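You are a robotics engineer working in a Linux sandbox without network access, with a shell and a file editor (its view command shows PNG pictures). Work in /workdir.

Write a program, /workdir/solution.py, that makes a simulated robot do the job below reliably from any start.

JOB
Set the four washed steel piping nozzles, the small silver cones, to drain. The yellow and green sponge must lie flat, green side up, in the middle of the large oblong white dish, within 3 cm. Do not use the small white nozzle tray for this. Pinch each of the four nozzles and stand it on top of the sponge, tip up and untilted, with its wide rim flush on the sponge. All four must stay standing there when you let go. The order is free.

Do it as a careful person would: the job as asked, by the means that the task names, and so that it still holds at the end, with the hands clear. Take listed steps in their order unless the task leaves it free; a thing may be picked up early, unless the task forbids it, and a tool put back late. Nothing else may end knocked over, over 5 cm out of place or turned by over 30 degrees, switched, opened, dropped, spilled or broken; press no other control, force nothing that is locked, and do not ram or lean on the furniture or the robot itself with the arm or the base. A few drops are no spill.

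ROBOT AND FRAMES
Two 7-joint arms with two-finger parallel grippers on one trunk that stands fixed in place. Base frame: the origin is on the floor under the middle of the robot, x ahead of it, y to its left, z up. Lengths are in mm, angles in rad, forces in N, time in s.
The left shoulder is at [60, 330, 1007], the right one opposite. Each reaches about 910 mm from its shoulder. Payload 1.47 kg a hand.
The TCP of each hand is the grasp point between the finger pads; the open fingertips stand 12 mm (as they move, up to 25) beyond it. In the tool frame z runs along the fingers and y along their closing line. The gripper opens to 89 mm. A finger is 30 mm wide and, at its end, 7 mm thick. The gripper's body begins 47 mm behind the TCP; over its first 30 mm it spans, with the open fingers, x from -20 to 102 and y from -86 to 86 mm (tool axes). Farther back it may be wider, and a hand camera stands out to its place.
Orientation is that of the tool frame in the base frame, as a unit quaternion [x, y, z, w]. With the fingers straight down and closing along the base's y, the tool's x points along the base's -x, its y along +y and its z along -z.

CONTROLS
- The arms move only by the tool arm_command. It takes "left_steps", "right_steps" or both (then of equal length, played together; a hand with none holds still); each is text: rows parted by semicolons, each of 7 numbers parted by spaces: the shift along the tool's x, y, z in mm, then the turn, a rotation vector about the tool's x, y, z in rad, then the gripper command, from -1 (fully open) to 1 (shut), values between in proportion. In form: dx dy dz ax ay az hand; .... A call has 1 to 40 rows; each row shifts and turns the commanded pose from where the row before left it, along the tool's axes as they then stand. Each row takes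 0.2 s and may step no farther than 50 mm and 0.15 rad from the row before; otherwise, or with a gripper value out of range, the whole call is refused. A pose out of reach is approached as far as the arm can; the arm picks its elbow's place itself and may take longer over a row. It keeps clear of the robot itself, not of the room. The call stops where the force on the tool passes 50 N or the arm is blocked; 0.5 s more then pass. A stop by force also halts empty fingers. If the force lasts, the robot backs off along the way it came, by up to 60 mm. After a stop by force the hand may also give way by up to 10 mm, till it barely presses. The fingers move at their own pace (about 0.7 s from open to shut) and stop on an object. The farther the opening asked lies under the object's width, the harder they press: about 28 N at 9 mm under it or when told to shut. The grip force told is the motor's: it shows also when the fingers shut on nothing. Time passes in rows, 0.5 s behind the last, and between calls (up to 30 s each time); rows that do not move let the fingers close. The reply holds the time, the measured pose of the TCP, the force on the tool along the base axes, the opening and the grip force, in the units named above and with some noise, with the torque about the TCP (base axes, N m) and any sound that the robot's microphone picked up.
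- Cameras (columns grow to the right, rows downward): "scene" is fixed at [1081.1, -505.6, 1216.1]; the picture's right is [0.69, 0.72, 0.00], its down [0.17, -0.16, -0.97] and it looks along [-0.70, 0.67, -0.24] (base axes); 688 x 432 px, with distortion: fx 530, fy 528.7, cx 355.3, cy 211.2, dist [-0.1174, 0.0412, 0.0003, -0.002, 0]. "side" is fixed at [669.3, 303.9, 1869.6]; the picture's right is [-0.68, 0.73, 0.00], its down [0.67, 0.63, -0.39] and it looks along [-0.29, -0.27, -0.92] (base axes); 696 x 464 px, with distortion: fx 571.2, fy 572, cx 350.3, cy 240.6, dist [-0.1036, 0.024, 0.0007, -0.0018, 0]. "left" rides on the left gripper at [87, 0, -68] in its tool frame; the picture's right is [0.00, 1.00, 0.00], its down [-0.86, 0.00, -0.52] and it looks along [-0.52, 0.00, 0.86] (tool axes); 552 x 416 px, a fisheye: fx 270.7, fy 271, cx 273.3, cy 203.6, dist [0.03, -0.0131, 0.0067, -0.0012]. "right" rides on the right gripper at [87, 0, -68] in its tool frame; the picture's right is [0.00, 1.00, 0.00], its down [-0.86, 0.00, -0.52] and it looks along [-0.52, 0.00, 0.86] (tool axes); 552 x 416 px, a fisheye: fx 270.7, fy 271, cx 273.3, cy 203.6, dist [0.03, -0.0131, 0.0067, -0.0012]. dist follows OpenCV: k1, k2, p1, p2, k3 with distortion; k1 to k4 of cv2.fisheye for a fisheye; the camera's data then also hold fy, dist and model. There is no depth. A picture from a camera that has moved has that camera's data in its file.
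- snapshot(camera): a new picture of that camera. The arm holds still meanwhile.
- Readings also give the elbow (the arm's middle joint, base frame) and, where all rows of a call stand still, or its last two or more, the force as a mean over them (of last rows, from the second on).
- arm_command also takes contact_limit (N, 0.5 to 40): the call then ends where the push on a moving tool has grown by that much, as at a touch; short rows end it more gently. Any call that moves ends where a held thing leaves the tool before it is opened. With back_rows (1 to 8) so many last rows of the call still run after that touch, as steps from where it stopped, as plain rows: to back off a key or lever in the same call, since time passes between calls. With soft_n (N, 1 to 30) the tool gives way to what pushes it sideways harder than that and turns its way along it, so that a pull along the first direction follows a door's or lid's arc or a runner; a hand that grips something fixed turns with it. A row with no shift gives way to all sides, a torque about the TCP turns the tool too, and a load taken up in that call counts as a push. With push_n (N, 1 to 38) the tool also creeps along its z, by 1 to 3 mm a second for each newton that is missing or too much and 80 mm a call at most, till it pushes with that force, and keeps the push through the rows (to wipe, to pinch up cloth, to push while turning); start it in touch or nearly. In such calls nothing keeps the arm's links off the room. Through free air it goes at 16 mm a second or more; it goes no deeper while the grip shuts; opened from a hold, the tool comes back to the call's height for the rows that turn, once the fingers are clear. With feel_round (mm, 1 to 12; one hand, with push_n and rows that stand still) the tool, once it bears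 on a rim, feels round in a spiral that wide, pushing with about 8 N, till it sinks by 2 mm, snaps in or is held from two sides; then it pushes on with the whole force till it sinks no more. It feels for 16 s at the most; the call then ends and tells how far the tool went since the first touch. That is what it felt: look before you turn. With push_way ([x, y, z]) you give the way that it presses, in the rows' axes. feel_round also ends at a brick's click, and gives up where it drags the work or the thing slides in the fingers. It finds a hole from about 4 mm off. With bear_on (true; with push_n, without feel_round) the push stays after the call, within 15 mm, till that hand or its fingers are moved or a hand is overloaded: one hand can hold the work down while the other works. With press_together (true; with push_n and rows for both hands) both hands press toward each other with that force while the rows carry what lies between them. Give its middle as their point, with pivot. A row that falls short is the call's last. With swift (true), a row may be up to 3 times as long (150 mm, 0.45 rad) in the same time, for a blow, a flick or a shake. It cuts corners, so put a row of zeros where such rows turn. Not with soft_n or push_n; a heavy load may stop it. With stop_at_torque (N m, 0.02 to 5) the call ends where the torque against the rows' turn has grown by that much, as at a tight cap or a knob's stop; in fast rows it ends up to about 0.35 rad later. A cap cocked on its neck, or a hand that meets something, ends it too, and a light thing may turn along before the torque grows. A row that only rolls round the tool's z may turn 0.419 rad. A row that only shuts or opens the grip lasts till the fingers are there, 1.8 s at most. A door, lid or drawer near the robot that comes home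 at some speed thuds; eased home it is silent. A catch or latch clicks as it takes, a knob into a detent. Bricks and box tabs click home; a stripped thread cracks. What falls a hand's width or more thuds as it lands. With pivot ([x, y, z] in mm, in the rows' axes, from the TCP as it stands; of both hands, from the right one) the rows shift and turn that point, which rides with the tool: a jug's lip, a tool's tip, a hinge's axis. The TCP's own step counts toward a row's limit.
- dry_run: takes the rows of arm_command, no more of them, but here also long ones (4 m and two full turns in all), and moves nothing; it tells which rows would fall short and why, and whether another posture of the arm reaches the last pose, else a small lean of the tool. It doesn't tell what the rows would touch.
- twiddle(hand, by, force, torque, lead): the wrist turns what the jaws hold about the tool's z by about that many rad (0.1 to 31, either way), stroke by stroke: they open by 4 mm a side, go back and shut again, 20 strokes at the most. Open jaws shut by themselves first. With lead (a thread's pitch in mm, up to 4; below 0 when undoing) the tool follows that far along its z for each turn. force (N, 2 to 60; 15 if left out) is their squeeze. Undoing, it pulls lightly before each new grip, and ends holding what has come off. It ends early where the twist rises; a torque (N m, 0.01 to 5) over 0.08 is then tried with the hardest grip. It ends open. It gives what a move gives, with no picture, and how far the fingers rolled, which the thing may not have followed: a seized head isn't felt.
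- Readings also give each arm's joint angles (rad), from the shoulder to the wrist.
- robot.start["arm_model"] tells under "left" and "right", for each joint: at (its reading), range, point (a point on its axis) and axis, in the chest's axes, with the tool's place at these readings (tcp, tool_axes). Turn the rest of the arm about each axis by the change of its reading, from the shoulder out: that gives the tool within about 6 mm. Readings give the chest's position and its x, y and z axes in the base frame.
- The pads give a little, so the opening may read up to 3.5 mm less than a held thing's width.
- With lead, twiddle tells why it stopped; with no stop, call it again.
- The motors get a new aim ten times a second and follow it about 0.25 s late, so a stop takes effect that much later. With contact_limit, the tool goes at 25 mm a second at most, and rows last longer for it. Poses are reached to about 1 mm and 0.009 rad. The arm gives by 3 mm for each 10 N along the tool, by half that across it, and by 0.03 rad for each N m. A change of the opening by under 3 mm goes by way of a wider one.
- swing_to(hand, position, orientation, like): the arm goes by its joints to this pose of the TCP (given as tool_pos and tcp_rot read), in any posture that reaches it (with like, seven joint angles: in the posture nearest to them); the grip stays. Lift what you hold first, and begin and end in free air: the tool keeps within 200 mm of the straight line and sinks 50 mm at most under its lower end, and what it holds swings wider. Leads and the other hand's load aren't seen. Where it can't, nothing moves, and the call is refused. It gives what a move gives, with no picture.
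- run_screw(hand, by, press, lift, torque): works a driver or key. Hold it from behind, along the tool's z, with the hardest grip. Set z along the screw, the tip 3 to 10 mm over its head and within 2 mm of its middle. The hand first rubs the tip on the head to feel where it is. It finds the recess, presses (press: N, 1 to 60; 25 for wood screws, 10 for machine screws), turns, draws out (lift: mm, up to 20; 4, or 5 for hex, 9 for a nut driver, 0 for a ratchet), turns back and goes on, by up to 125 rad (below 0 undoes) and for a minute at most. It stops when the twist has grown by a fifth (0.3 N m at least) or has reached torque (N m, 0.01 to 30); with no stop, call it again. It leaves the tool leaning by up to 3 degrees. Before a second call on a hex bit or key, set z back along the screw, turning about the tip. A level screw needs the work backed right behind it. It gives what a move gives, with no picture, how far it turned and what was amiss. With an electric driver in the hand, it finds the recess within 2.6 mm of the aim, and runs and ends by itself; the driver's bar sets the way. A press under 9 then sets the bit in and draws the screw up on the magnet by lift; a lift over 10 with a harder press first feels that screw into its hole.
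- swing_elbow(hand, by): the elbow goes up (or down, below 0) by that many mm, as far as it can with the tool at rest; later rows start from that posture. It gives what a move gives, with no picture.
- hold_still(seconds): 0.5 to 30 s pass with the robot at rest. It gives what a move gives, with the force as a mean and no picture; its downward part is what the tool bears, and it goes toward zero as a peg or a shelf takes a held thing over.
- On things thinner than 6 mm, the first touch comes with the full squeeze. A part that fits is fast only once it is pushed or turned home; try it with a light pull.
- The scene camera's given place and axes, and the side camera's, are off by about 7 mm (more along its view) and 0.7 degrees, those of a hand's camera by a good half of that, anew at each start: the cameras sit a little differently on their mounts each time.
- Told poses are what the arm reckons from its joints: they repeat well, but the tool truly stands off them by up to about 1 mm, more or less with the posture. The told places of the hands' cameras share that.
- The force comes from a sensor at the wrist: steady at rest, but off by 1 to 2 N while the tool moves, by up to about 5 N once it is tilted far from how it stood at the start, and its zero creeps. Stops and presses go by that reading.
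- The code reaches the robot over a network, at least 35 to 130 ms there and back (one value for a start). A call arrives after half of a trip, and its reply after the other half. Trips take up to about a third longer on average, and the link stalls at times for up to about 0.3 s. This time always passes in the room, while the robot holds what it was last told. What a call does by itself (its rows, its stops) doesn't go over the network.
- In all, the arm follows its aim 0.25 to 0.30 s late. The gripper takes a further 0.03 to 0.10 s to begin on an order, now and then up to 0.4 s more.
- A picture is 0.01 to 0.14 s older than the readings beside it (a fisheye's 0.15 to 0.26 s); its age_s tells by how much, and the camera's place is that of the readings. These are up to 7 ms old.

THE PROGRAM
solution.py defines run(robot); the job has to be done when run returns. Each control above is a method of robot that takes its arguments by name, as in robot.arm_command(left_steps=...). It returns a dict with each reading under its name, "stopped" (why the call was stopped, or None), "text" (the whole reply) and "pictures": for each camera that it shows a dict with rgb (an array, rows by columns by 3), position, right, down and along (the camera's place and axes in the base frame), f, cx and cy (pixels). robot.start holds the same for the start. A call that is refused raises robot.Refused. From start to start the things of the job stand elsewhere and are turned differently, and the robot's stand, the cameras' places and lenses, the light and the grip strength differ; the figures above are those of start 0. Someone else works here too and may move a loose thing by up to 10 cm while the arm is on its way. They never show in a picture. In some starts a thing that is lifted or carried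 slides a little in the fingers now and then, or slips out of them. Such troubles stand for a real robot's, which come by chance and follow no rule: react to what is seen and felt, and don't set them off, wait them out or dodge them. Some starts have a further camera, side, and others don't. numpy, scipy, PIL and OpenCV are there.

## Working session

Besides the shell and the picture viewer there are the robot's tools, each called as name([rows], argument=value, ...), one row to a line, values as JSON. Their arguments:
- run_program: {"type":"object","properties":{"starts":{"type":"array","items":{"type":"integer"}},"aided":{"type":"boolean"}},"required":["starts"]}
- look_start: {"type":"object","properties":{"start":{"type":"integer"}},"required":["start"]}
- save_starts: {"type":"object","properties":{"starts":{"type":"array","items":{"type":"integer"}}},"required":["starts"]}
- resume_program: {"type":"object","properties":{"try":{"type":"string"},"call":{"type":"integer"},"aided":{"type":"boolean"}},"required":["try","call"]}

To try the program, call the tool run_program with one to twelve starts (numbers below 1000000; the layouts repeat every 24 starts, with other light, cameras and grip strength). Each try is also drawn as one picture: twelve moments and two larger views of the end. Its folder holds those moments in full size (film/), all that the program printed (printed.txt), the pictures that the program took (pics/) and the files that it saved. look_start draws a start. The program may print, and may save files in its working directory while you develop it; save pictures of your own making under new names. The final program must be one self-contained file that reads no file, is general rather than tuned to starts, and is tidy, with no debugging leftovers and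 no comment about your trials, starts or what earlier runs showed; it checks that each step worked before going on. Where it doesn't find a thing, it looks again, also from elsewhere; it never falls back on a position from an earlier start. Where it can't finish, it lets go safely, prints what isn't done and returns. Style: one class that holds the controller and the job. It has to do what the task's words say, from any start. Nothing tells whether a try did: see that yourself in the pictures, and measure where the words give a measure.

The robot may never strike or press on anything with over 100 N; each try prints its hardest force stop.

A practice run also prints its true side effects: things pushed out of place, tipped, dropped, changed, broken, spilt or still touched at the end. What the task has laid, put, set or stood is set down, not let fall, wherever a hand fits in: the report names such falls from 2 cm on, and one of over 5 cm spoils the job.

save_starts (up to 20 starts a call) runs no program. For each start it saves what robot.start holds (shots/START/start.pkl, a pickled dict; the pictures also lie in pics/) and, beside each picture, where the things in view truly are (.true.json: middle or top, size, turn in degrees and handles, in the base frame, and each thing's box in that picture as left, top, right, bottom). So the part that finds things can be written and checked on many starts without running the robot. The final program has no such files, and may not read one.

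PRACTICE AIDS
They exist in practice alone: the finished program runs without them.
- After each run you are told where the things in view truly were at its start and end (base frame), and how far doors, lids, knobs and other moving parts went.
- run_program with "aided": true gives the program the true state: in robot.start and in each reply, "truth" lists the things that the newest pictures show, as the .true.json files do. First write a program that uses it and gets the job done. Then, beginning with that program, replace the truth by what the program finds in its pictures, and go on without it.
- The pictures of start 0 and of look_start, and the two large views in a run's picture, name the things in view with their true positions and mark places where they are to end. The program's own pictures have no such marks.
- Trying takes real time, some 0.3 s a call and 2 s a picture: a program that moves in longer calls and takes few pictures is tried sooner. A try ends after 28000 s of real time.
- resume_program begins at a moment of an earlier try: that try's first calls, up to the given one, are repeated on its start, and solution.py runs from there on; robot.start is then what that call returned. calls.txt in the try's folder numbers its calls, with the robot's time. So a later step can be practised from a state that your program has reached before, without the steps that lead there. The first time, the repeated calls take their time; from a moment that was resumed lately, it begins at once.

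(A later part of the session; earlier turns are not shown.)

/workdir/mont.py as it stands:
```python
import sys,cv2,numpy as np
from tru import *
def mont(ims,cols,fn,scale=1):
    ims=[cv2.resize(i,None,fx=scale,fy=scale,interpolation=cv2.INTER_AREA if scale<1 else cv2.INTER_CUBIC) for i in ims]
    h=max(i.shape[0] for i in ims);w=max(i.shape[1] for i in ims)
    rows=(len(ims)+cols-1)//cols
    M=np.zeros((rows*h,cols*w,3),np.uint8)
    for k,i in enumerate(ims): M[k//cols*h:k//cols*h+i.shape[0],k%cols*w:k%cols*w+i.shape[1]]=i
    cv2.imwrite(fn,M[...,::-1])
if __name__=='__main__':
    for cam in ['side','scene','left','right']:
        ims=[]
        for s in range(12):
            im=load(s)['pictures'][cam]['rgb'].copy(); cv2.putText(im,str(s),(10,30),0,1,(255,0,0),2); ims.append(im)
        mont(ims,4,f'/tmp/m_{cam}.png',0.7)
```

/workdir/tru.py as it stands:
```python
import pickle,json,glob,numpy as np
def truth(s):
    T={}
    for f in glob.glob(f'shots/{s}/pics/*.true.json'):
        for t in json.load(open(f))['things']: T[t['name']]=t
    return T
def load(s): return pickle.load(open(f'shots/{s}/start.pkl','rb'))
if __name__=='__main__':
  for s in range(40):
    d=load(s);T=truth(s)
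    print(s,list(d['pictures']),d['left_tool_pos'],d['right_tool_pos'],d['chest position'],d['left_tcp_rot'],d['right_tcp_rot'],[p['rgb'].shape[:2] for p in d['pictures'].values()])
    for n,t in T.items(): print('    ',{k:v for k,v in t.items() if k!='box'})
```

View /tmp/m_side.png

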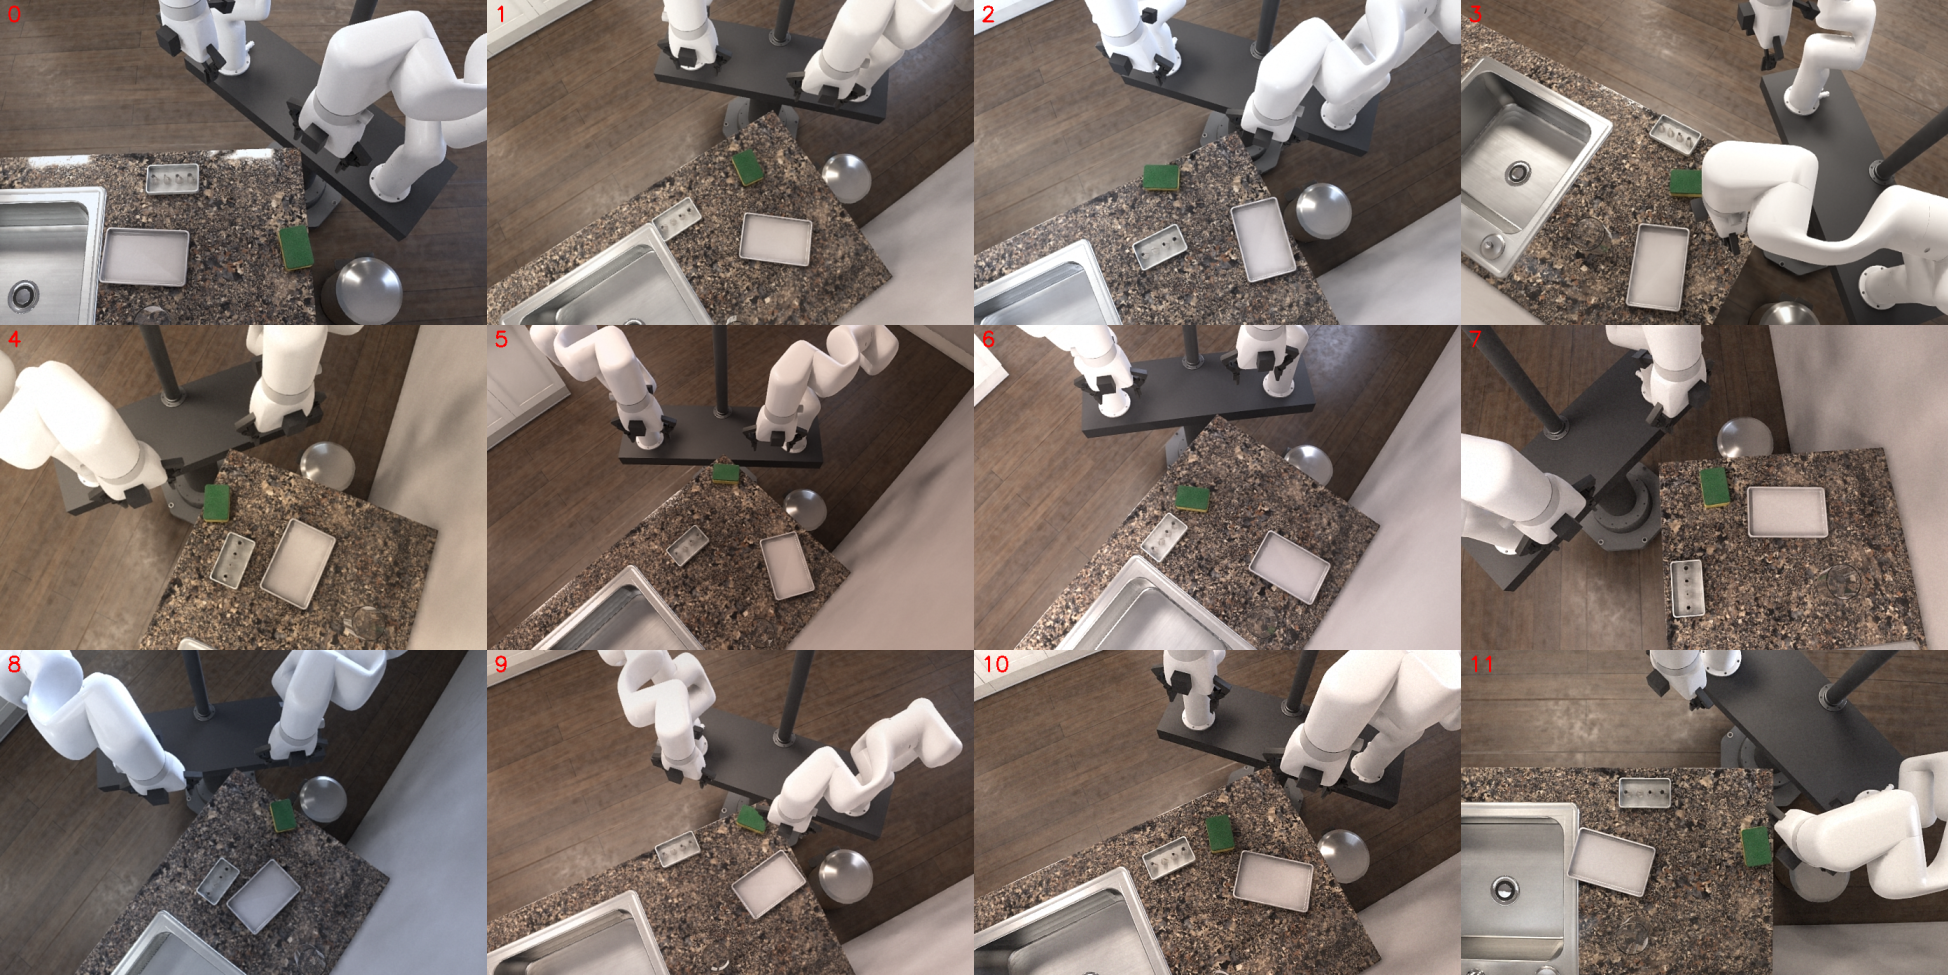

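View /tmp/m_scene.png

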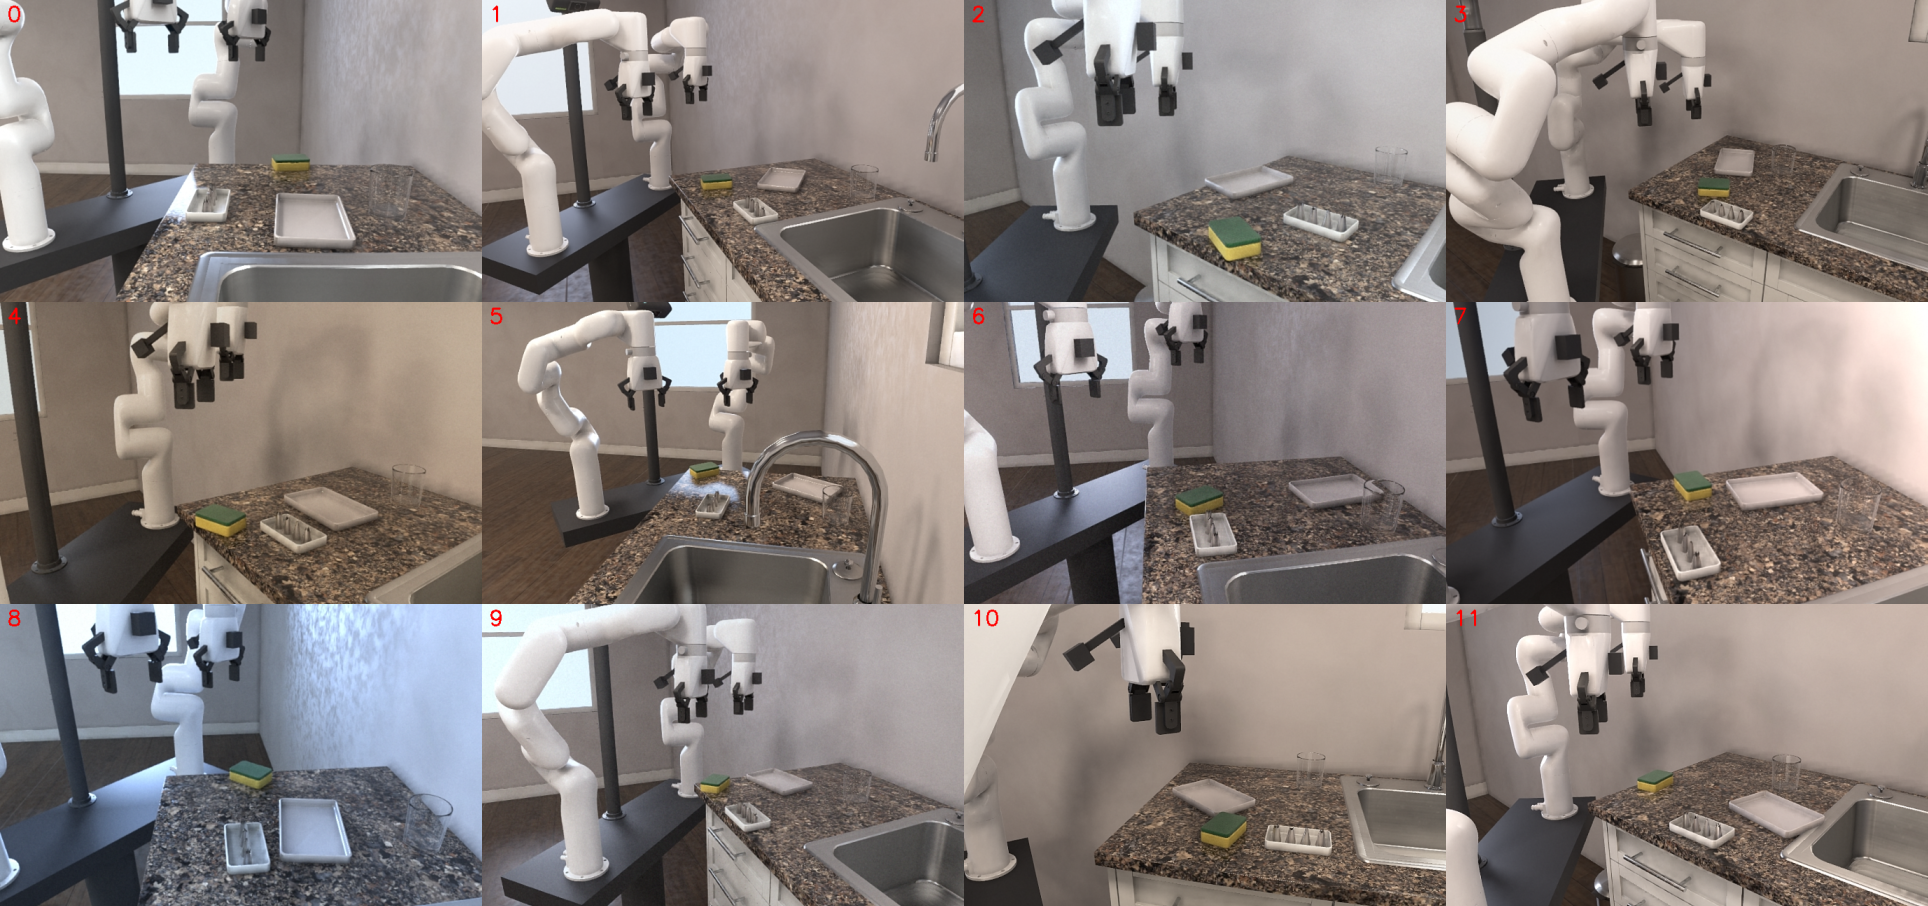

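View /tmp/m_right.png

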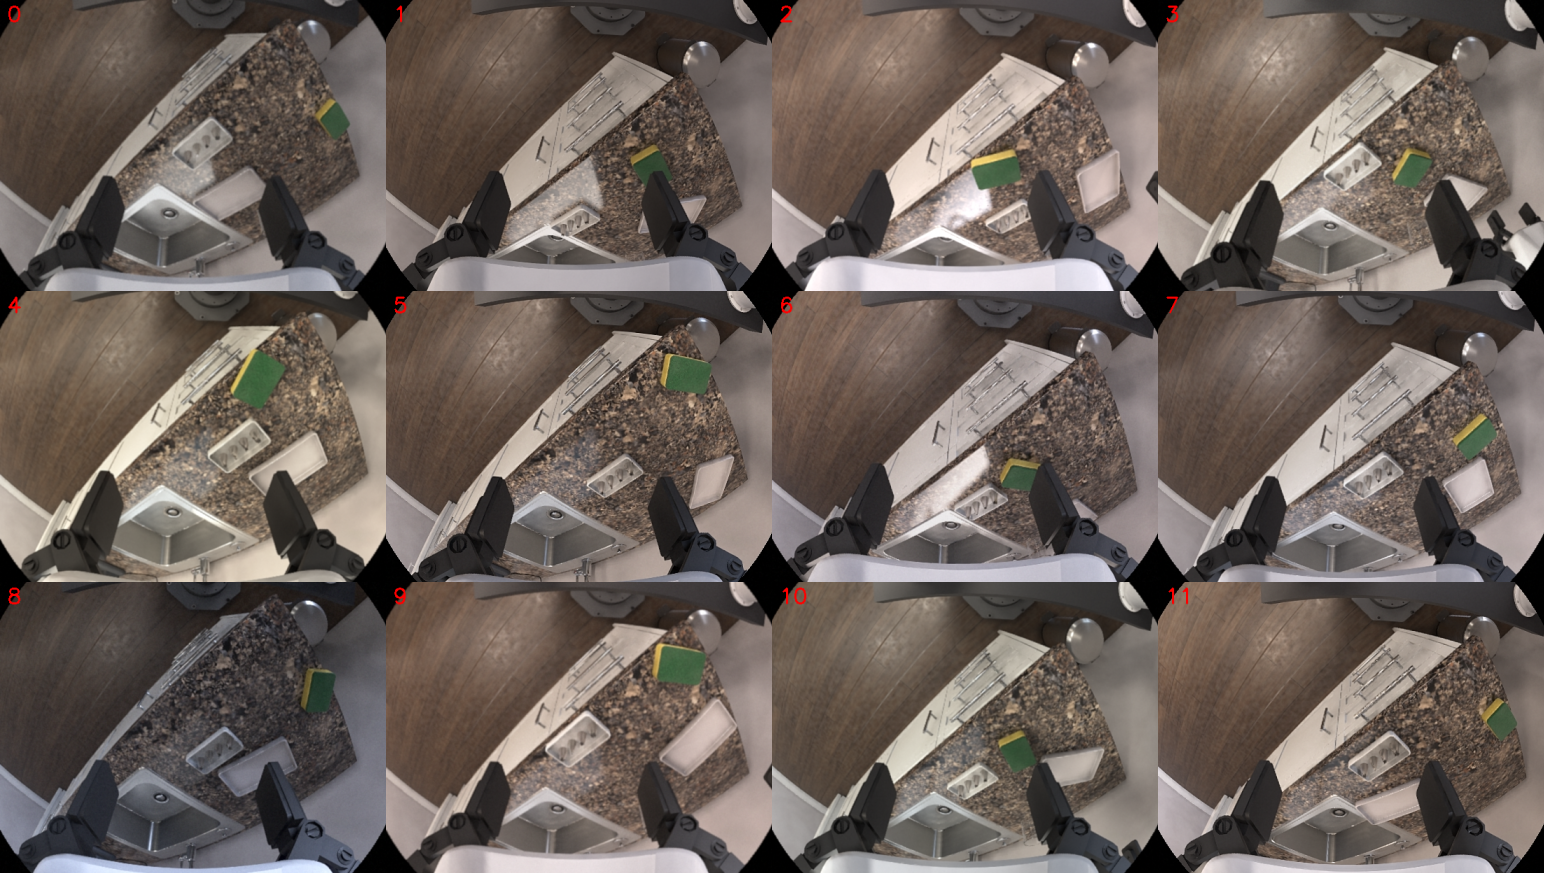

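```bash
cd /workdir; python3 -c "
from mont import *
ims=[]
for s in [2,10,4,7,8,3]:
    b=[t for t in json.load(open(f'shots/{s}/pics/000_scene.true.json'))['things'] if t['name']=='nozzle tray'][0]['box']
    cx,cy=(b[0]+b[2])//2,(b[1]+b[3])//2
    ims.append(load(s)['pictures']['scene']['rgb'][cy-45:cy+45,cx-60:cx+60])
mont(ims,3,'/tmp/a.png',4)
"
```

```text
(no output)
```

View /tmp/a.png

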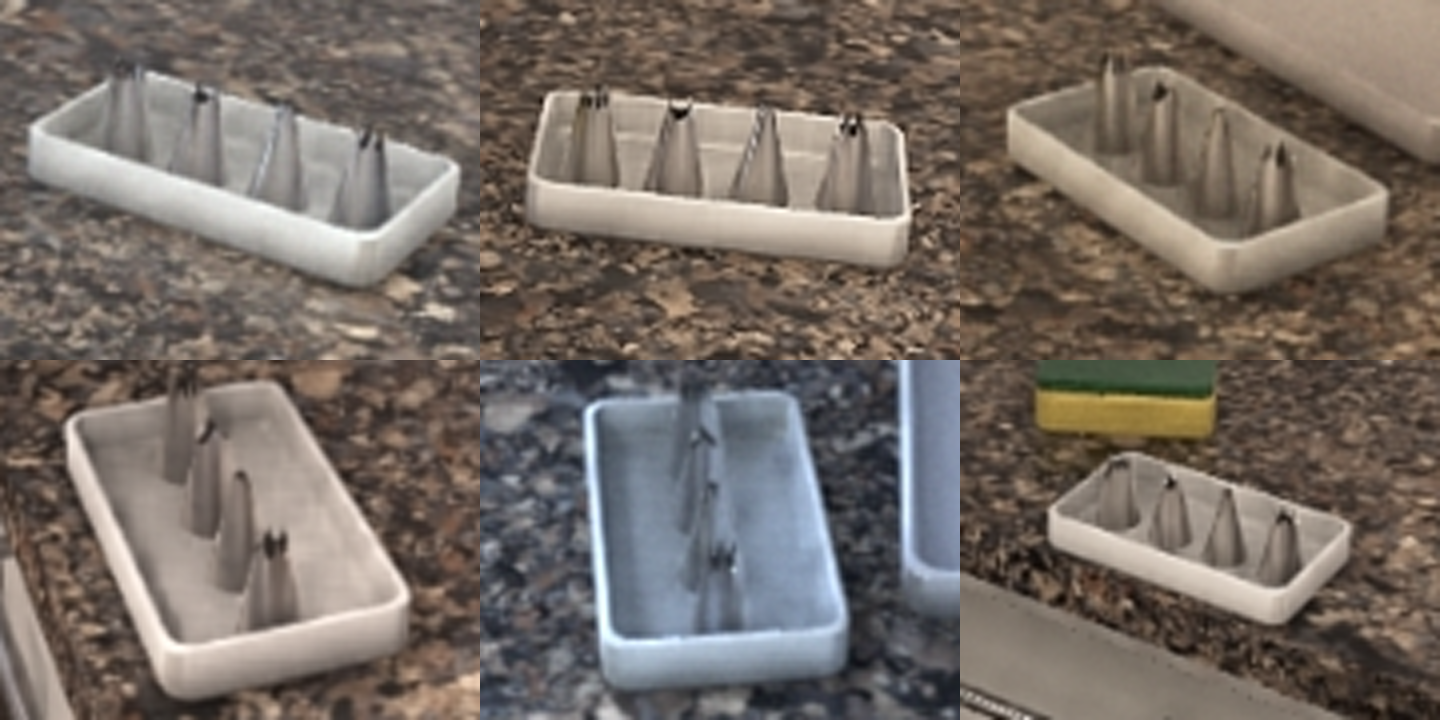

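```bash
cd /workdir; cat > kin.py <<'E'
import numpy as np
from scipy.spatial.transform import Rotation as Rot
def frame(psi,th):
    c,s,ct,st=np.cos(psi),np.sin(psi),np.cos(th),np.sin(th)
    return np.array([[ct*c,s,st*c],[ct*s,-c,st*s],[st,0,-ct]])
E
python3 -c "
from tru import *
from kin import *
d=load(0)
for h in ['left','right']:
    m=d['arm_model'][h];P=np.array(m['point'])
    print(np.linalg.norm(P[3]-P[0]),np.linalg.norm(P[4]-P[3]),P[6]-P[5],np.array(m['tcp'])-P[5])
def need(p,h):
    sh=np.array([60,330 if h=='l' else -330,1007]);r=np.hypot(*(p[:2]-sh[:2]))
    for th in range(0,90,5):
        t=np.radians(th)
        if np.hypot(r-247*np.sin(t)-76*np.cos(t),p[2]+247*np.cos(t)-76*np.sin(t)-1007)<635: return int(r),th
    return int(r),None
for s in range(24):
    T=truth(s)
    print(s,[ (n[:4],need(np.array(list(T[n].get('centre',T[n].get('top'))[:2])+[z]),'l'),need(np.array(list(T[n].get('centre',T[n].get('top'))[:2])+[z]),'r')) for n,z in [('sponge',960),('coaster tray',1000),('nozzle tray',980)]])
"

```

```text
297.69502851072275 351.09558527557704 [ 60.4 -46.1 -97. ] [  60.5  -46.1 -246.8]
297.6430244437118 351.1080175672438 [ 61.6  44.5 -97. ] [  61.7   44.4 -246.8]
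0 [('spon', (394, 0), (701, 5)), ('coas', (716, 15), (726, 15)), ('nozz', (621, 0), (525, 0))]
1 [('spon', (572, 0), (545, 0)), ('coas', (681, 5), (770, 25)), ('nozz', (830, 40), (658, 0))]
2 [('spon', (641, 0), (487, 0)), ('coas', (535, 0), (724, 15)), ('nozz', (738, 15), (673, 5))]
3 [('spon', (617, 0), (536, 0)), ('coas', (630, 0), (742, 20)), ('nozz', (723, 15), (482, 0))]
4 [('spon', (456, 0), (453, 0)), ('coas', (572, 0), (710, 10)), ('nozz', (583, 0), (562, 0))]
5 [('spon', (399, 0), (450, 0)), ('coas', (595, 0), (818, 35)), ('nozz', (676, 5), (586, 0))]
6 [('spon', (625, 0), (565, 0)), ('coas', (739, 20), (895, None)), ('nozz', (764, 20), (624, 0))]
7 [('spon', (450, 0), (612, 0)), ('coas', (598, 0), (788, 30)), ('nozz', (673, 5), (563, 0))]
8 [('spon', (377, 0), (656, 0)), ('coas', (636, 0), (748, 20)), ('nozz', (635, 0), (621, 0))]
9 [('spon', (414, 0), (422, 0)), ('coas', (486, 0), (627, 0)), ('nozz', (673, 5), (455, 0))]
10 [('spon', (623, 0), (525, 0)), ('coas', (591, 0), (686, 5)), ('nozz', (777, 25), (589, 0))]
11 [('spon', (402, 0), (575, 0)), ('coas', (767, 25), (675, 5)), ('nozz', (671, 5), (481, 0))]
12 [('spon', (345, 0), (596, 0)), ('coas', (503, 0), (761, 25)), ('nozz', (621, 0), (526, 0))]
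13 [('spon', (569, 0), (662, 0)), ('coas', (522, 0), (831, 40)), ('nozz', (596, 0), (564, 0))]
14 [('spon', (385, 0), (540, 0)), ('coas', (557, 0), (770, 25)), ('nozz', (671, 0), (502, 0))]
15 [('spon', (427, 0), (426, 0)), ('coas', (511, 0), (588, 0)), ('nozz', (673, 5), (457, 0))]
16 [('spon', (517, 0), (749, 20)), ('coas', (502, 0), (529, 0)), ('nozz', (736, 15), (611, 0))]
17 [('spon', (339, 0), (540, 0)), ('coas', (489, 0), (800, 30)), ('nozz', (621, 0), (518, 0))]
18 [('spon', (523, 0), (475, 0)), ('coas', (559, 0), (728, 15)), ('nozz', (727, 15), (613, 0))]
19 [('spon', (503, 0), (522, 0)), ('coas', (559, 0), (821, 40)), ('nozz', (644, 0), (577, 0))]
20 [('spon', (499, 0), (535, 0)), ('coas', (815, 35), (820, 35)), ('nozz', (684, 5), (637, 0))]
21 [('spon', (504, 0), (666, 0)), ('coas', (783, 30), (720, 15)), ('nozz', (723, 15), (580, 0))]
22 [('spon', (440, 0), (480, 0)), ('coas', (548, 0), (812, 35)), ('nozz', (575, 0), (512, 0))]
23 [('spon', (410, 0), (423, 0)), ('coas', (597, 0), (846, 45)), ('nozz', (677, 5), (594, 0))]
```

```bash
cd /workdir; cat > base.py <<'E'
import numpy as np, pickle, cv2
from scipy.spatial.transform import Rotation as Rot
def frame(psi,th):
    c,s,ct,st=np.cos(psi),np.sin(psi),np.cos(th),np.sin(th)
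    return np.array([[ct*c,s,st*c],[ct*s,-c,st*s],[st,0,-ct]])
D=np.radians
class B:
    def __init__(s,r):
        s.r=r; s.last=r.start; s.open={'left':89,'right':89}; s.T={}; s.upd(r.start); s.shots=[]
    def upd(s,rep):
        if 'left_tool_pos' in rep: s.last=rep
        for t in rep.get('truth',[]) or []:
            s.T[t['name']]=t
    def pose(s,h):
        return np.array(s.last[h+'_tool_pos']),Rot.from_quat(s.last[h+'_tcp_rot']).as_matrix()
    def go(s,h,p=None,R=None,op=None,step=40,still=0,tag='',**kw):
        p0,R0=s.pose(h)
        p=p0 if p is None else np.array(p,float); R=R0 if R is None else R
        if op is not None: s.open[h]=op
        g=1-2*s.open[h]/89
        w=Rot.from_matrix(R0.T@R).as_rotvec()
        n=int(max(1,np.ceil(np.linalg.norm(p-p0)/step),np.ceil(np.linalg.norm(w)/0.14)))
        rows=[]
        for k in range(n):
            Rk=R0@Rot.from_rotvec(w*k/n).as_matrix()
            rows.append(list(Rk.T@(p-p0)/n)+list(w/n)+[g])
        rows+=[[0]*6+[g]]*still
        rep=s.r.arm_command(**{h+'_steps':';'.join(' '.join('%.4f'%v for v in r) for r in rows)},**kw)
        s.upd(rep)
        p1,R1=s.pose(h)
        print(tag,rep['time_s'],'at',p1,'err',np.round(p1-p,1),np.round(Rot.from_matrix(R.T@R1).as_rotvec(),4),'F',rep[h+'_ft_force'],'op',rep[h+'_opening'],rep[h+'_gripper_force'],rep['stopped'],list(rep.get('pictures',{})),rep[h+'_joint angles'])
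        return rep
    def snap(s,c,tag=''):
        rep=s.r.snapshot(camera=c); s.upd(rep)
        s.shots.append((tag,c,rep,dict(s.T),{k:v for k,v in s.last.items() if k!='pictures'}))
        return rep
    def save(s): pickle.dump(s.shots,open('shots.pkl','wb'))
E
cat base.py > solution.py; cat >> solution.py <<'E'
def run(robot):
    b=B(robot); h='left'
    try:
        print(type(robot.start['truth']))
        rep=b.go('right',[300,-400,1200]); print(rep['text']); print(rep.keys())
        b.go(h,[400,100,1200],frame(D(-100),0))
        b.go(h,[520,100,1200],frame(D(-30),D(25)))
        rep=b.snap(h,'over'); print(rep['text']); print(rep.keys())
        print(robot.dry_run(left_steps='0 0 100 0 0 0 -1; 600 0 100 0 0 0 -1'))
        sp=b.T['sponge']; c=np.array(sp['corners'])[:,:2]; e=[c[1]-c[0],c[2]-c[1]]; e=max(e,key=np.linalg.norm)
        a=np.arctan2(e[1],e[0]); a=(a+D(45)+np.pi/2)%np.pi-np.pi/2-D(45)
        x,y,_=sp['centre']; th=D(15)
        b.go(h,[x,y,1020],frame(a,th)); b.snap(h,'sponge')
        b.go(h,[x,y,940],step=20)
        for op in (66,60,57,54): b.go(h,op=op,still=1,tag='close')
        b.snap(h,'held'); b.snap('scene')
        b.go(h,[x,y,1010],step=20)
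        d=b.T['coaster tray']; a=D(d['yaw']); a=(a+D(45)+np.pi/2)%np.pi-np.pi/2-D(45); X,Y,_=d['top']
        b.go(h,[X,Y,1010],frame(a,th)); b.snap(h,'overdish')
        b.go(h,[X,Y,952],step=20)
        rep=b.go(h,[X,Y,940],step=2,contact_limit=2); print(rep['text'])
        b.go(h,op=80,still=2)
        b.go(h,[X,Y,1020],step=20); b.snap(h,'placed'); print(b.T['sponge'])
        u=np.array([np.cos(a),np.sin(a)]);v=np.array([-u[1],u[0]])
        C=np.array(b.T['sponge']['centre'][:2])
        for n,(i,j) in zip(['fluted','leaf','round','star'],[(1,1),(1,-1),(-1,1),(-1,-1)]):
            x,y,_=b.T[n+' nozzle']['centre']; R=frame(D(-45),th)
            tip=np.array([x,y,930.]); p=tip-R[:,2]*25
            b.go(h,p+[0,0,80],R,op=89); b.snap(h,n+'80')
            b.go(h,p+[0,0,35],R,op=36); b.snap(h,n+'35')
            b.go(h,p,R,step=10); b.snap(h,n+'0')
            for op in (22,18,14,10): b.go(h,p,R,op=op,still=1,tag='close')
            b.snap(h,n+'held')
            b.go(h,p+[0,0,80],R,step=15); b.snap(h,n+'lift'); print(b.T[n+' nozzle'])
            R=frame(a+D(90),th)
            q=np.array([*(C+u*22*j+v*14.5*i),962])-R[:,2]*25
            b.go(h,q+[0,0,48],R); b.go(h,q+[0,0,6],R,step=15); b.snap(h,n+'hover'); print(b.T[n+' nozzle'])
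            rep=b.go(h,q-[0,0,5],R,step=1,contact_limit=1.5); print(rep['text'])
            b.snap(h,n+'down');print(b.T[n+' nozzle'])
            b.go(h,op=28,still=2)
            b.go(h,q+[0,0,60],R,step=12); b.snap(h,n+'after'); print(b.T[n+' nozzle'])
        b.snap('scene')
    finally: b.save()
E
```

```text
(no output)
```

run_program(starts=[4], aided=true)

```text
start 4: the program ran to its end; ended at 111 s after 107 calls; force stops 0; side effects: none; picture: runs/003_start4/film.png
truly, at the start (base frame, mm): sponge middle [373.0, -2.0, 926.0]; coaster tray top [598.0, 134.0, 914.0], turned 131.0 degrees; star nozzle middle [559.0, -50.0, 931.0], turned 135.0 degrees; round nozzle middle [538.0, -29.0, 931.0], turned 135.0 degrees; leaf nozzle middle [517.0, -8.0, 931.0], turned 135.0 degrees; fluted nozzle middle [496.0, 13.0, 931.0], turned 135.0 degrees; nozzle tray middle [528.0, -18.0, 920.0], turned 135.0 degrees; white dish middle [598.0, 134.0, 920.0], turned 131.0 degrees
truly, at the end (base frame, mm): sponge middle [597.0, 133.0, 930.0]; coaster tray top [598.0, 134.0, 914.0], turned 131.0 degrees; star nozzle middle [572.0, 139.0, 963.0], turned -139.0 degrees; round nozzle middle [600.0, 105.0, 963.0], turned -138.0 degrees; leaf nozzle middle [594.0, 159.0, 963.0], turned -138.0 degrees; fluted nozzle middle [491.0, 16.0, 931.0], turned 137.0 degrees; white dish middle [598.0, 134.0, 920.0], turned 131.0 degrees; nozzle tray middle [527.0, -17.0, 920.0], turned 135.0 degrees; tumbler middle [788.0, 214.0, 956.0], turned 135.0 degrees; top kitchen unit drawer middle [577.0, 96.0, 788.0], slid to 0.0 (shut 0.0, open 475.0); second kitchen unit drawer middle [577.0, 96.0, 643.0], slid to 0.0 (shut 0.0, open 475.0)
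truly, parts that move: top kitchen unit drawer slides from 0 (shut) to 475 (open) mm: 0 at the start, 0 to 0 on the way, 0 at the end; second kitchen unit drawer slides from 0 (shut) to 475 (open) mm: 0 at the start, 0 to 0 on the way, 0 at the end
, 1.03, -0.159]
{'name': 'star nozzle', 'centre': [558.0, -50.0, 1012.0], 'size': [22.0, 21.0, 34.0], 'yaw': 135.0, 'tilt': 0, 'foot_top_z': [995.0, 1029.0]}
 103.0 at [ 567.   136.2 1034.8] err [0.3 0.4 0.7] [-0.0001  0.0015  0.0006] F [0.6, 0.2, -0.2] op 14.7 13.7 None [] [0.609, 0.131, -0.159, 1.731, -0.239, 1.187, 1.248]
 104.4 at [566.5 135.4 992.3] err [-0.2 -0.4  0.2] [-0.0003  0.0016  0.0025] F [0.4, 0.5, -0.1] op 14.7 13.1 None [] [0.604, 0.148, -0.155, 1.831, -0.25, 1.072, 1.274]
{'name': 'star nozzle', 'centre': [571.0, 139.0, 970.0], 'size': [22.0, 21.0, 34.0], 'yaw': -139.0, 'tilt': 0, 'foot_top_z': [953.0, 987.0]}
 107.5 at [567.5 135.3 984.3] err [ 0.8 -0.5  3.2] [0.0016 0.0023 0.0027] F [0.0, 0.2, 1.4] op 14.7 13.4 stopped in row 12 (left hand): the force on the tool changed by as much as was asked; the commanded pose now lies on the row's line, as far along as the tool got [] [0.602, 0.157, -0.155, 1.843, -0.251, 1.052, 1.278]
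time_s: 107.5
left_tool_pos: [567.5, 135.3, 984.3]
left_tcp_rot: [0.929, 0.346, 0.123, -0.047]
left_ft_force: [0.0, 0.2, 1.4]
left_ft_torque: [-0.01, 0.02, -0.02]
left_opening: 14.7
left_gripper_force: 13.4
left_joint angles: [0.602, 0.157, -0.155, 1.843, -0.251, 1.052, 1.278]
left_elbow: [144.9, 282.1, 1288.1]
right_tool_pos: [300.3, -400.5, 1200.1]
right_tcp_rot: [0.0, 1.0, 0.0, 0.0]
right_ft_force: [0.4, 0.1, 0.0]
right_ft_torque: [0.0, 0.06, -0.01]
right_opening: 88.8
right_gripper_force: 0.0
right_joint angles: [0.82, -0.833, -0.483, 1.881, -0.387, 2.002, -2.829]
right_elbow: [-49.1, -482.0, 1239.0]
left joints allow a turn about the tool's z of: [4.363, -1.745]
chest position: [-0.1, 0.1, 1006.8]
chest axes: [[1.0, 0.0, 0.0], [0.0, 1.0, 0.0], [0.0, 0.0, 1.0]]
stopped in row 12 (left hand): the force on the tool changed by as much as was asked; the commanded pose now lies on the row's line, as far along as the tool got
{'name': 'star nozzle', 'centre': [572.0, 139.0, 962.0], 'size': [22.0, 21.0, 34.0], 'yaw': -139.0, 'tilt': 0, 'foot_top_z': [945.0, 979.0]}
 109.0 at [567.1 135.9 983.6] err [-0.4  0.6 -0.7] [0. 0. 0.] F [0.1, 0.3, -0.1] op 27.9 0.0 None [] [0.602, 0.157, -0.155, 1.845, -0.251, 1.051, 1.278]
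 110.9 at [ 566.7  135.7 1047.1] err [-0.  -0.1  1. ] [-0.0006 -0.0056 -0.0077] F [0.7, 0.7, 0.2] op 27.9 0.1 None [] [0.599, 0.131, -0.148, 1.696, -0.23, 1.223, 1.243]
{'name': 'star nozzle', 'centre': [572.0, 139.0, 963.0], 'size': [22.0, 21.0, 34.0], 'yaw': -139.0, 'tilt': 0, 'foot_top_z': [946.0, 980.0]}
```

```bash
cd /workdir; ls runs/003_start4 runs/003_start4/pics | head -30; grep -v -E "^(left|right|chest|time_s)" runs/003_start4/printed.txt | cut -c1-175 | head -64
```

```text
runs/003_start4:
calls.txt
film
film.png
pics
printed.txt
shots.pkl
solution.py

runs/003_start4/pics:
000_left.json
000_left.png
000_right.json
000_right.png
000_scene.json
000_scene.png
000_side.json
000_side.png
005_left.json
005_left.png
008_left.json
008_left.png
015_left.json
015_left.png
016_scene.json
016_scene.png
019_left.json
019_left.png
025_left.json
025_left.png
<class 'list'>
 2.2 at [ 300.1 -400.6 1199.8] err [ 0.1 -0.6 -0.2] [-0.004  0.    -0.002] F [0.0, 0.3, -0.1] op 88.8 0.1 None [] [0.82, -0.836, -0.483, 1.883, -0.387, 2.002, -2.831]
dict_keys(['stopped', 'text', 'time_s', 'left_tool_pos', 'left_tcp_rot', 'left_ft_force', 'left_ft_torque', 'left_opening', 'left_gripper_force', 'left_joint angles', 'left_el
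 4.8 at [ 399.4   98.7 1199.5] err [-0.6 -1.3 -0.5] [-0.0018 -0.0041 -0.0004] F [0.2, -0.2, -0.1] op 88.8 0.0 None [] [0.855, -0.133, -0.225, 1.506, -0.033, 1.768, -1.121]
 7.4 at [ 519.7  100.7 1200.7] err [-0.3  0.7  0.7] [-0.0031  0.0011 -0.004 ] F [-0.1, 0.1, 0.0] op 88.8 0.1 None [] [0.677, -0.18, -0.199, 1.717, -0.012, 1.164, -0.045]
taken
dict_keys(['stopped', 'text', 'taken', 'truth', 'pictures'])
{'stopped': None, 'text': 'left hand would fall short: row 2 (row 2: the arm is stretched; short by 433.0 mm and 0.0 rad; no clear posture reaches the last pose from here)', '
 9.7 at [ 373.5   -2.6 1019.2] err [ 0.5 -0.6 -0.8] [0.0052 0.0017 0.0017] F [-0.2, -0.5, -0.3] op 88.8 0.1 None [] [0.808, -0.248, 0.051, 2.224, -0.127, 0.93, 0.497]
 11.1 at [373.6  -1.7 940.3] err [0.6 0.3 0.3] [-0.0018  0.0023  0.0017] F [0.1, 0.2, -0.1] op 88.8 0.1 None [] [0.789, -0.166, 0.063, 2.379, -0.159, 0.695, 0.534]
close 12.3 at [373.3  -1.4 940.1] err [-0.3  0.3 -0.2] [0. 0. 0.] F [0.2, 0.0, 0.0] op 65.9 0.0 None [] [0.789, -0.166, 0.063, 2.381, -0.159, 0.693, 0.534]
close 13.5 at [373.3  -1.4 940.6] err [0.  0.  0.5] [0. 0. 0.] F [0.1, 0.3, 0.7] op 60.9 2.5 None [] [0.789, -0.168, 0.063, 2.379, -0.159, 0.695, 0.534]
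close 15.3 at [372.9  -1.5 940.9] err [-0.4 -0.1  0.3] [0. 0. 0.] F [0.3, 0.0, 1.4] op 58.0 3.7 None [] [0.789, -0.169, 0.063, 2.381, -0.159, 0.695, 0.534]
close 16.5 at [372.9  -1.6 941. ] err [ 0.  -0.1  0.1] [-0.0019  0.0004 -0.0003] F [-0.1, 0.1, 2.4] op 54.8 5.0 None [] [0.789, -0.169, 0.063, 2.381, -0.159, 0.693, 0.534]
 18.0 at [ 374.1   -1.3 1008.6] err [ 1.1  0.7 -1.4] [ 0.0019 -0.0004  0.0003] F [-0.2, 0.3, -0.6] op 54.8 5.1 None [] [0.787, -0.243, 0.066, 2.251, -0.124, 0.895, 0.492]
 20.0 at [ 598.4  133.3 1009.5] err [ 0.4 -0.7 -0.5] [-0.0046  0.0002  0.0038] F [0.5, -0.1, -0.5] op 54.8 4.8 None [] [0.553, 0.164, -0.271, 1.792, 0.225, 0.983, -0.674]
 21.2 at [596.9 134.5 952. ] err [-1.1  0.5  0. ] [ 0.0003 -0.0001 -0.0026] F [0.3, 0.4, -0.2] op 54.8 4.2 None [] [0.607, 0.209, -0.321, 1.908, 0.279, 0.831, -0.724]
 23.1 at [598.1 134.2 946.3] err [0.1 0.2 6.3] [ 0.0029  0.0011 -0.0015] F [-0.5, 0.0, 1.0] op 54.8 5.0 stopped in row 6 (left hand): the force on the tool changed by as much 
stopped in row 6 (left hand): the force on the tool changed by as much as was asked; the commanded pose now lies on the row's line, as far along as the tool got
 24.7 at [598.1 134.2 946.3] err [0. 0. 0.] [0. 0. 0.] F [0.0, 0.0, 0.0] op 80.0 0.0 None [] [0.604, 0.218, -0.318, 1.911, 0.284, 0.817, -0.73]
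 26.1 at [ 598.1  134.3 1019.4] err [ 0.1  0.3 -0.6] [0. 0. 0.] F [-0.3, 0.1, -0.5] op 80.0 0.0 None [] [0.597, 0.157, -0.319, 1.777, 0.225, 1.004, -0.67]
{'name': 'sponge', 'centre': [597.0, 133.0, 930.0], 'corners': [[604.0, 79.0, 917.0], [649.0, 119.0, 931.0], [590.0, 186.0, 943.0], [545.0, 147.0, 931.0]], 'top_z': 946.0}
 27.6 at [ 491.2   17.4 1034.7] err [-0.2 -0.2  0.6] [ 0.0006  0.0009 -0.0026] F [-0.4, -0.3, -0.5] op 88.8 0.0 None [] [0.775, -0.017, -0.162, 1.946, 0.052, 0.953, -0.197]
 28.6 at [491.3  17.6 989.3] err [-0.1  0.   0.2] [-0.0023 -0.0003 -0.0011] F [-0.2, -0.3, 0.1] op 35.7 0.0 None [] [0.768, 0.016, -0.157, 2.039, 0.066, 0.831, -0.213]
 30.1 at [491.6  17.2 953.9] err [ 0.2 -0.4 -0.2] [-0.0023 -0.0003 -0.0011] F [0.1, 0.3, 0.1] op 35.7 0.0 None [] [0.763, 0.054, -0.15, 2.1, 0.08, 0.733, -0.227]
close 31.1 at [491.7  17.1 953.9] err [ 0.3 -0.5 -0.2] [-0.0023 -0.0003 -0.0011] F [-0.4, -0.1, -0.2] op 21.6 0.1 None [] [0.763, 0.054, -0.15, 2.1, 0.08, 0.733, -0.225]
close 32.1 at [491.2  18.3 954.4] err [-0.2  0.7  0.3] [0.0049 0.0048 0.0107] F [-0.3, 0.3, 0.0] op 17.6 0.0 None [] [0.763, 0.047, -0.15, 2.108, 0.073, 0.724, -0.23]
close 33.1 at [491.4  17.1 954.7] err [-0.  -0.5  0.6] [-0.0023 -0.0003 -0.0011] F [-0.4, 0.2, 0.4] op 15.1 3.7 None [] [0.761, 0.052, -0.15, 2.1, 0.08, 0.735, -0.225]
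close 34.1 at [491.3  18.2 954.5] err [-0.1  0.6  0.4] [-0.0015  0.0016 -0.001 ] F [-0.2, -0.2, 1.7] op 15.1 17.5 None [] [0.761, 0.051, -0.15, 2.103, 0.08, 0.731, -0.227]
 36.2 at [ 491.6   16.4 1032. ] err [ 0.2 -1.2 -2.1] [ 0.0043 -0.0051 -0.0002] F [0.1, 0.1, -0.1] op 9.2 0.1 stopped in row 6 (left hand): the held thing left the tool; the co
{'name': 'fluted nozzle', 'centre': [491.0, 17.0, 931.0], 'size': [22.0, 21.0, 34.0], 'yaw': 137.0, 'tilt': 0, 'foot_top_z': [914.0, 948.0]}
 39.1 at [ 617.8  121.3 1033.9] err [ 0.3 -0.4 -0.2] [-0.0034  0.0003 -0.0024] F [0.2, 0.1, -0.3] op 9.2 0.0 None [] [0.674, 0.323, -0.279, 1.494, -0.157, 1.223, 1.178]
 40.3 at [617.  121.8 992.6] err [-0.5  0.1  0.5] [-0.0016  0.001  -0.0022] F [0.5, 0.6, 0.1] op 9.2 0.1 None [] [0.672, 0.332, -0.274, 1.6, -0.166, 1.112, 1.199]
{'name': 'fluted nozzle', 'centre': [491.0, 17.0, 931.0], 'size': [22.0, 21.0, 34.0], 'yaw': 137.0, 'tilt': 0, 'foot_top_z': [914.0, 948.0]}
 43.4 at [616.8 122.4 981.4] err [-0.7  0.7  0.3] [-0.0016  0.001  -0.0022] F [0.2, 0.2, -0.1] op 9.2 0.1 None [] [0.672, 0.337, -0.274, 1.625, -0.166, 1.082, 1.204]
{'name': 'fluted nozzle', 'centre': [491.0, 17.0, 931.0], 'size': [22.0, 21.0, 34.0], 'yaw': 137.0, 'tilt': 0, 'foot_top_z': [914.0, 948.0]}
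 44.8 at [617.3 122.4 981.5] err [0.5 0.  0.1] [ 0.0024 -0.0076  0.0029] F [0.0, 0.2, -0.1] op 27.9 0.1 None [] [0.667, 0.344, -0.272, 1.613, -0.159, 1.094, 1.196]
 46.6 at [ 617.4  120.9 1045.6] err [-0.1 -0.8 -0.5] [ 0.0006 -0.0003  0.0007] F [0.2, 0.4, -0.2] op 27.9 0.1 None [] [0.665, 0.325, -0.269, 1.457, -0.159, 1.26, 1.171]
{'name': 'fluted nozzle', 'centre': [491.0, 17.0, 931.0], 'size': [22.0, 21.0, 34.0], 'yaw': 137.0, 'tilt': 0, 'foot_top_z': [914.0, 948.0]}
 49.5 at [ 511.7   -2.  1033.7] err [ 0.3  0.4 -0.4] [ 0.01   -0.0012  0.0024] F [0.3, 0.4, -0.2] op 88.8 0.0 None [] [0.66, 0.079, -0.038, 1.836, 0.044, 0.97, -0.187]
 50.5 at [510.9  -2.2 989.4] err [-0.5  0.2  0.3] [-0.003  -0.0021 -0.0012] F [-0.3, 0.3, 0.0] op 35.7 0.1 None [] [0.653, 0.105, -0.033, 1.93, 0.066, 0.85, -0.202]
 52.0 at [512.1  -2.7 954. ] err [ 0.7 -0.3 -0.1] [-0.003  -0.0021 -0.0012] F [-0.1, 0.0, 0.3] op 35.7 0.1 None [] [0.648, 0.143, -0.028, 1.988, 0.072, 0.756, -0.209]
close 53.1 at [511.2  -2.4 953.9] err [-0.2  0.  -0.2] [ 0.0037  0.0037 -0.0003] F [-0.2, 0.1, -0.2] op 21.6 0.0 None [] [0.651, 0.138, -0.028, 1.997, 0.063, 0.745, -0.202]
close 54.1 at [511.2  -2.3 953.8] err [-0.2  0.1 -0.3] [ 0.0037  0.0037 -0.0003] F [0.0, 0.2, -0.2] op 17.6 0.1 None [] [0.651, 0.138, -0.028, 1.997, 0.063, 0.745, -0.202]
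close 55.1 at [511.5  -2.5 954.3] err [ 0.1 -0.1  0.2] [-0.0041 -0.0022  0.0069] F [-0.3, 0.0, -0.4] op 14.1 0.5 None [] [0.646, 0.141, -0.028, 1.988, 0.075, 0.757, -0.222]
close 56.1 at [511.5  -2.6 954.2] err [ 0.1 -0.2  0.1] [-0.003  -0.0021 -0.0012] F [-0.3, 0.2, -0.2] op 14.1 12.9 None [] [0.648, 0.141, -0.028, 1.988, 0.072, 0.756, -0.209]
 58.0 at [ 511.    -2.2 1035. ] err [-0.4  0.2  0.9] [-0.0023 -0.0003 -0.0011] F [-0.3, 0.2, -0.6] op 14.1 12.6 None [] [0.639, 0.079, -0.021, 1.831, 0.058, 0.976, -0.192]
{'name': 'leaf nozzle', 'centre': [515.0, -8.0, 1012.0], 'size': [22.0, 21.0, 34.0], 'yaw': 136.0, 'tilt': 0, 'foot_top_z': [995.0, 1029.0]}
 60.8 at [ 588.4  155.2 1034.1] err [-0.2  0.3 -0. ] [ 0.0005  0.0062 -0.    ] F [0.1, 0.0, -0.4] op 13.2 11.1 None [] [0.658, 0.175, -0.271, 1.688, -0.209, 1.175, 1.18]
 62.0 at [588.6 154.6 991.7] err [-0.  -0.3 -0.4] [-0.0034  0.0003 -0.0024] F [0.2, 0.0, -0.2] op 13.2 11.1 None [] [0.649, 0.19, -0.265, 1.789, -0.209, 1.056, 1.201]
{'name': 'leaf nozzle', 'centre': [593.0, 158.0, 966.0], 'size': [22.0, 21.0, 34.0], 'yaw': -138.0, 'tilt': 1, 'foot_top_z': [949.0, 984.0]}
 64.1 at [588.9 154.7 987.4] err [ 0.3 -0.2  6.3] [-0.0034  0.0003 -0.0024] F [0.4, 0.8, 0.8] op 13.2 10.5 stopped in row 8 (left hand): the force on the tool changed by as mu
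stopped in row 8 (left hand): the force on the tool changed by as much as was asked; the commanded pose now lies on the row's line, as far along as the tool got
{'name': 'leaf nozzle', 'centre': [594.0, 158.0, 962.0], 'size': [22.0, 21.0, 34.0], 'yaw': -138.0, 'tilt': 1, 'foot_top_z': [945.0, 980.0]}
 65.6 at [588.9 154.8 987.4] err [0.  0.1 0. ] [0. 0. 0.] F [0.2, 0.4, -0.3] op 27.5 0.0 None [] [0.649, 0.195, -0.265, 1.794, -0.209, 1.045, 1.203]
 67.2 at [ 588.4  154.1 1046.8] err [-0.2 -0.8  0.7] [ 0.0016 -0.0085  0.0008] F [0.2, 0.2, -0.6] op 27.5 0.0 None [] [0.644, 0.176, -0.258, 1.646, -0.194, 1.216, 1.164]
{'name': 'leaf nozzle', 'centre': [594.0, 159.0, 963.0], 'size': [22.0, 21.0, 34.0], 'yaw': -138.0, 'tilt': 0, 'foot_top_z': [946.0, 980.0]}
 70.0 at [ 534.   -23.6 1033. ] err [ 0.6 -0.2 -1.1] [ 0.0032 -0.0025 -0.0004] F [-0.1, -0.2, 0.0] op 88.4 0.1 None [] [0.642, 0.185, -0.014, 1.702, 0.047, 1.0, -0.178]
 71.1 at [533.3 -22.7 989.7] err [-0.1  0.7  0.6] [ 0.0037 -0.0008  0.0016] F [-0.2, 0.2, 0.2] op 35.7 0.2 None [] [0.637, 0.202, -0.009, 1.805, 0.051, 0.874, -0.185]
 72.6 at [533.3 -23.6 953.6] err [-0.1 -0.2 -0.5] [ 0.0037 -0.0008  0.0016] F [-0.2, 0.2, 0.4] op 35.7 0.0 None [] [0.635, 0.236, -0.003, 1.866, 0.052, 0.78, -0.187]
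close 73.8 at [533.5 -23.2 953.5] err [ 0.1  0.2 -0.6] [-0.0047  0.0048  0.0005] F [-0.3, 0.0, -0.2] op 21.6 0.0 None [] [0.63, 0.234, -0.002, 1.871, 0.065, 0.775, -0.199]
close 74.8 at [533.6 -23.4 954.8] err [0.2 0.  0.7] [-0.0007 -0.0011  0.001 ] F [-0.2, -0.1, -0.2] op 17.6 0.1 None [] [0.632, 0.237, -0.003, 1.861, 0.056, 0.789, -0.19]
close 75.8 at [533.5 -23.5 953.7] err [ 0.1 -0.1 -0.4] [ 0.0004 -0.0037  0.0011] F [0.0, 0.1, -0.2] op 13.7 0.1 None [] [0.632, 0.239, -0.003, 1.862, 0.056, 0.785, -0.192]
close 76.8 at [533.9 -23.7 954.7] err [ 0.5 -0.3  0.6] [ 0.0004 -0.0037  0.0011] F [0.1, 0.2, -0.1] op 13.2 9.9 None [] [0.632, 0.237, -0.003, 1.861, 0.056, 0.789, -0.19]
```

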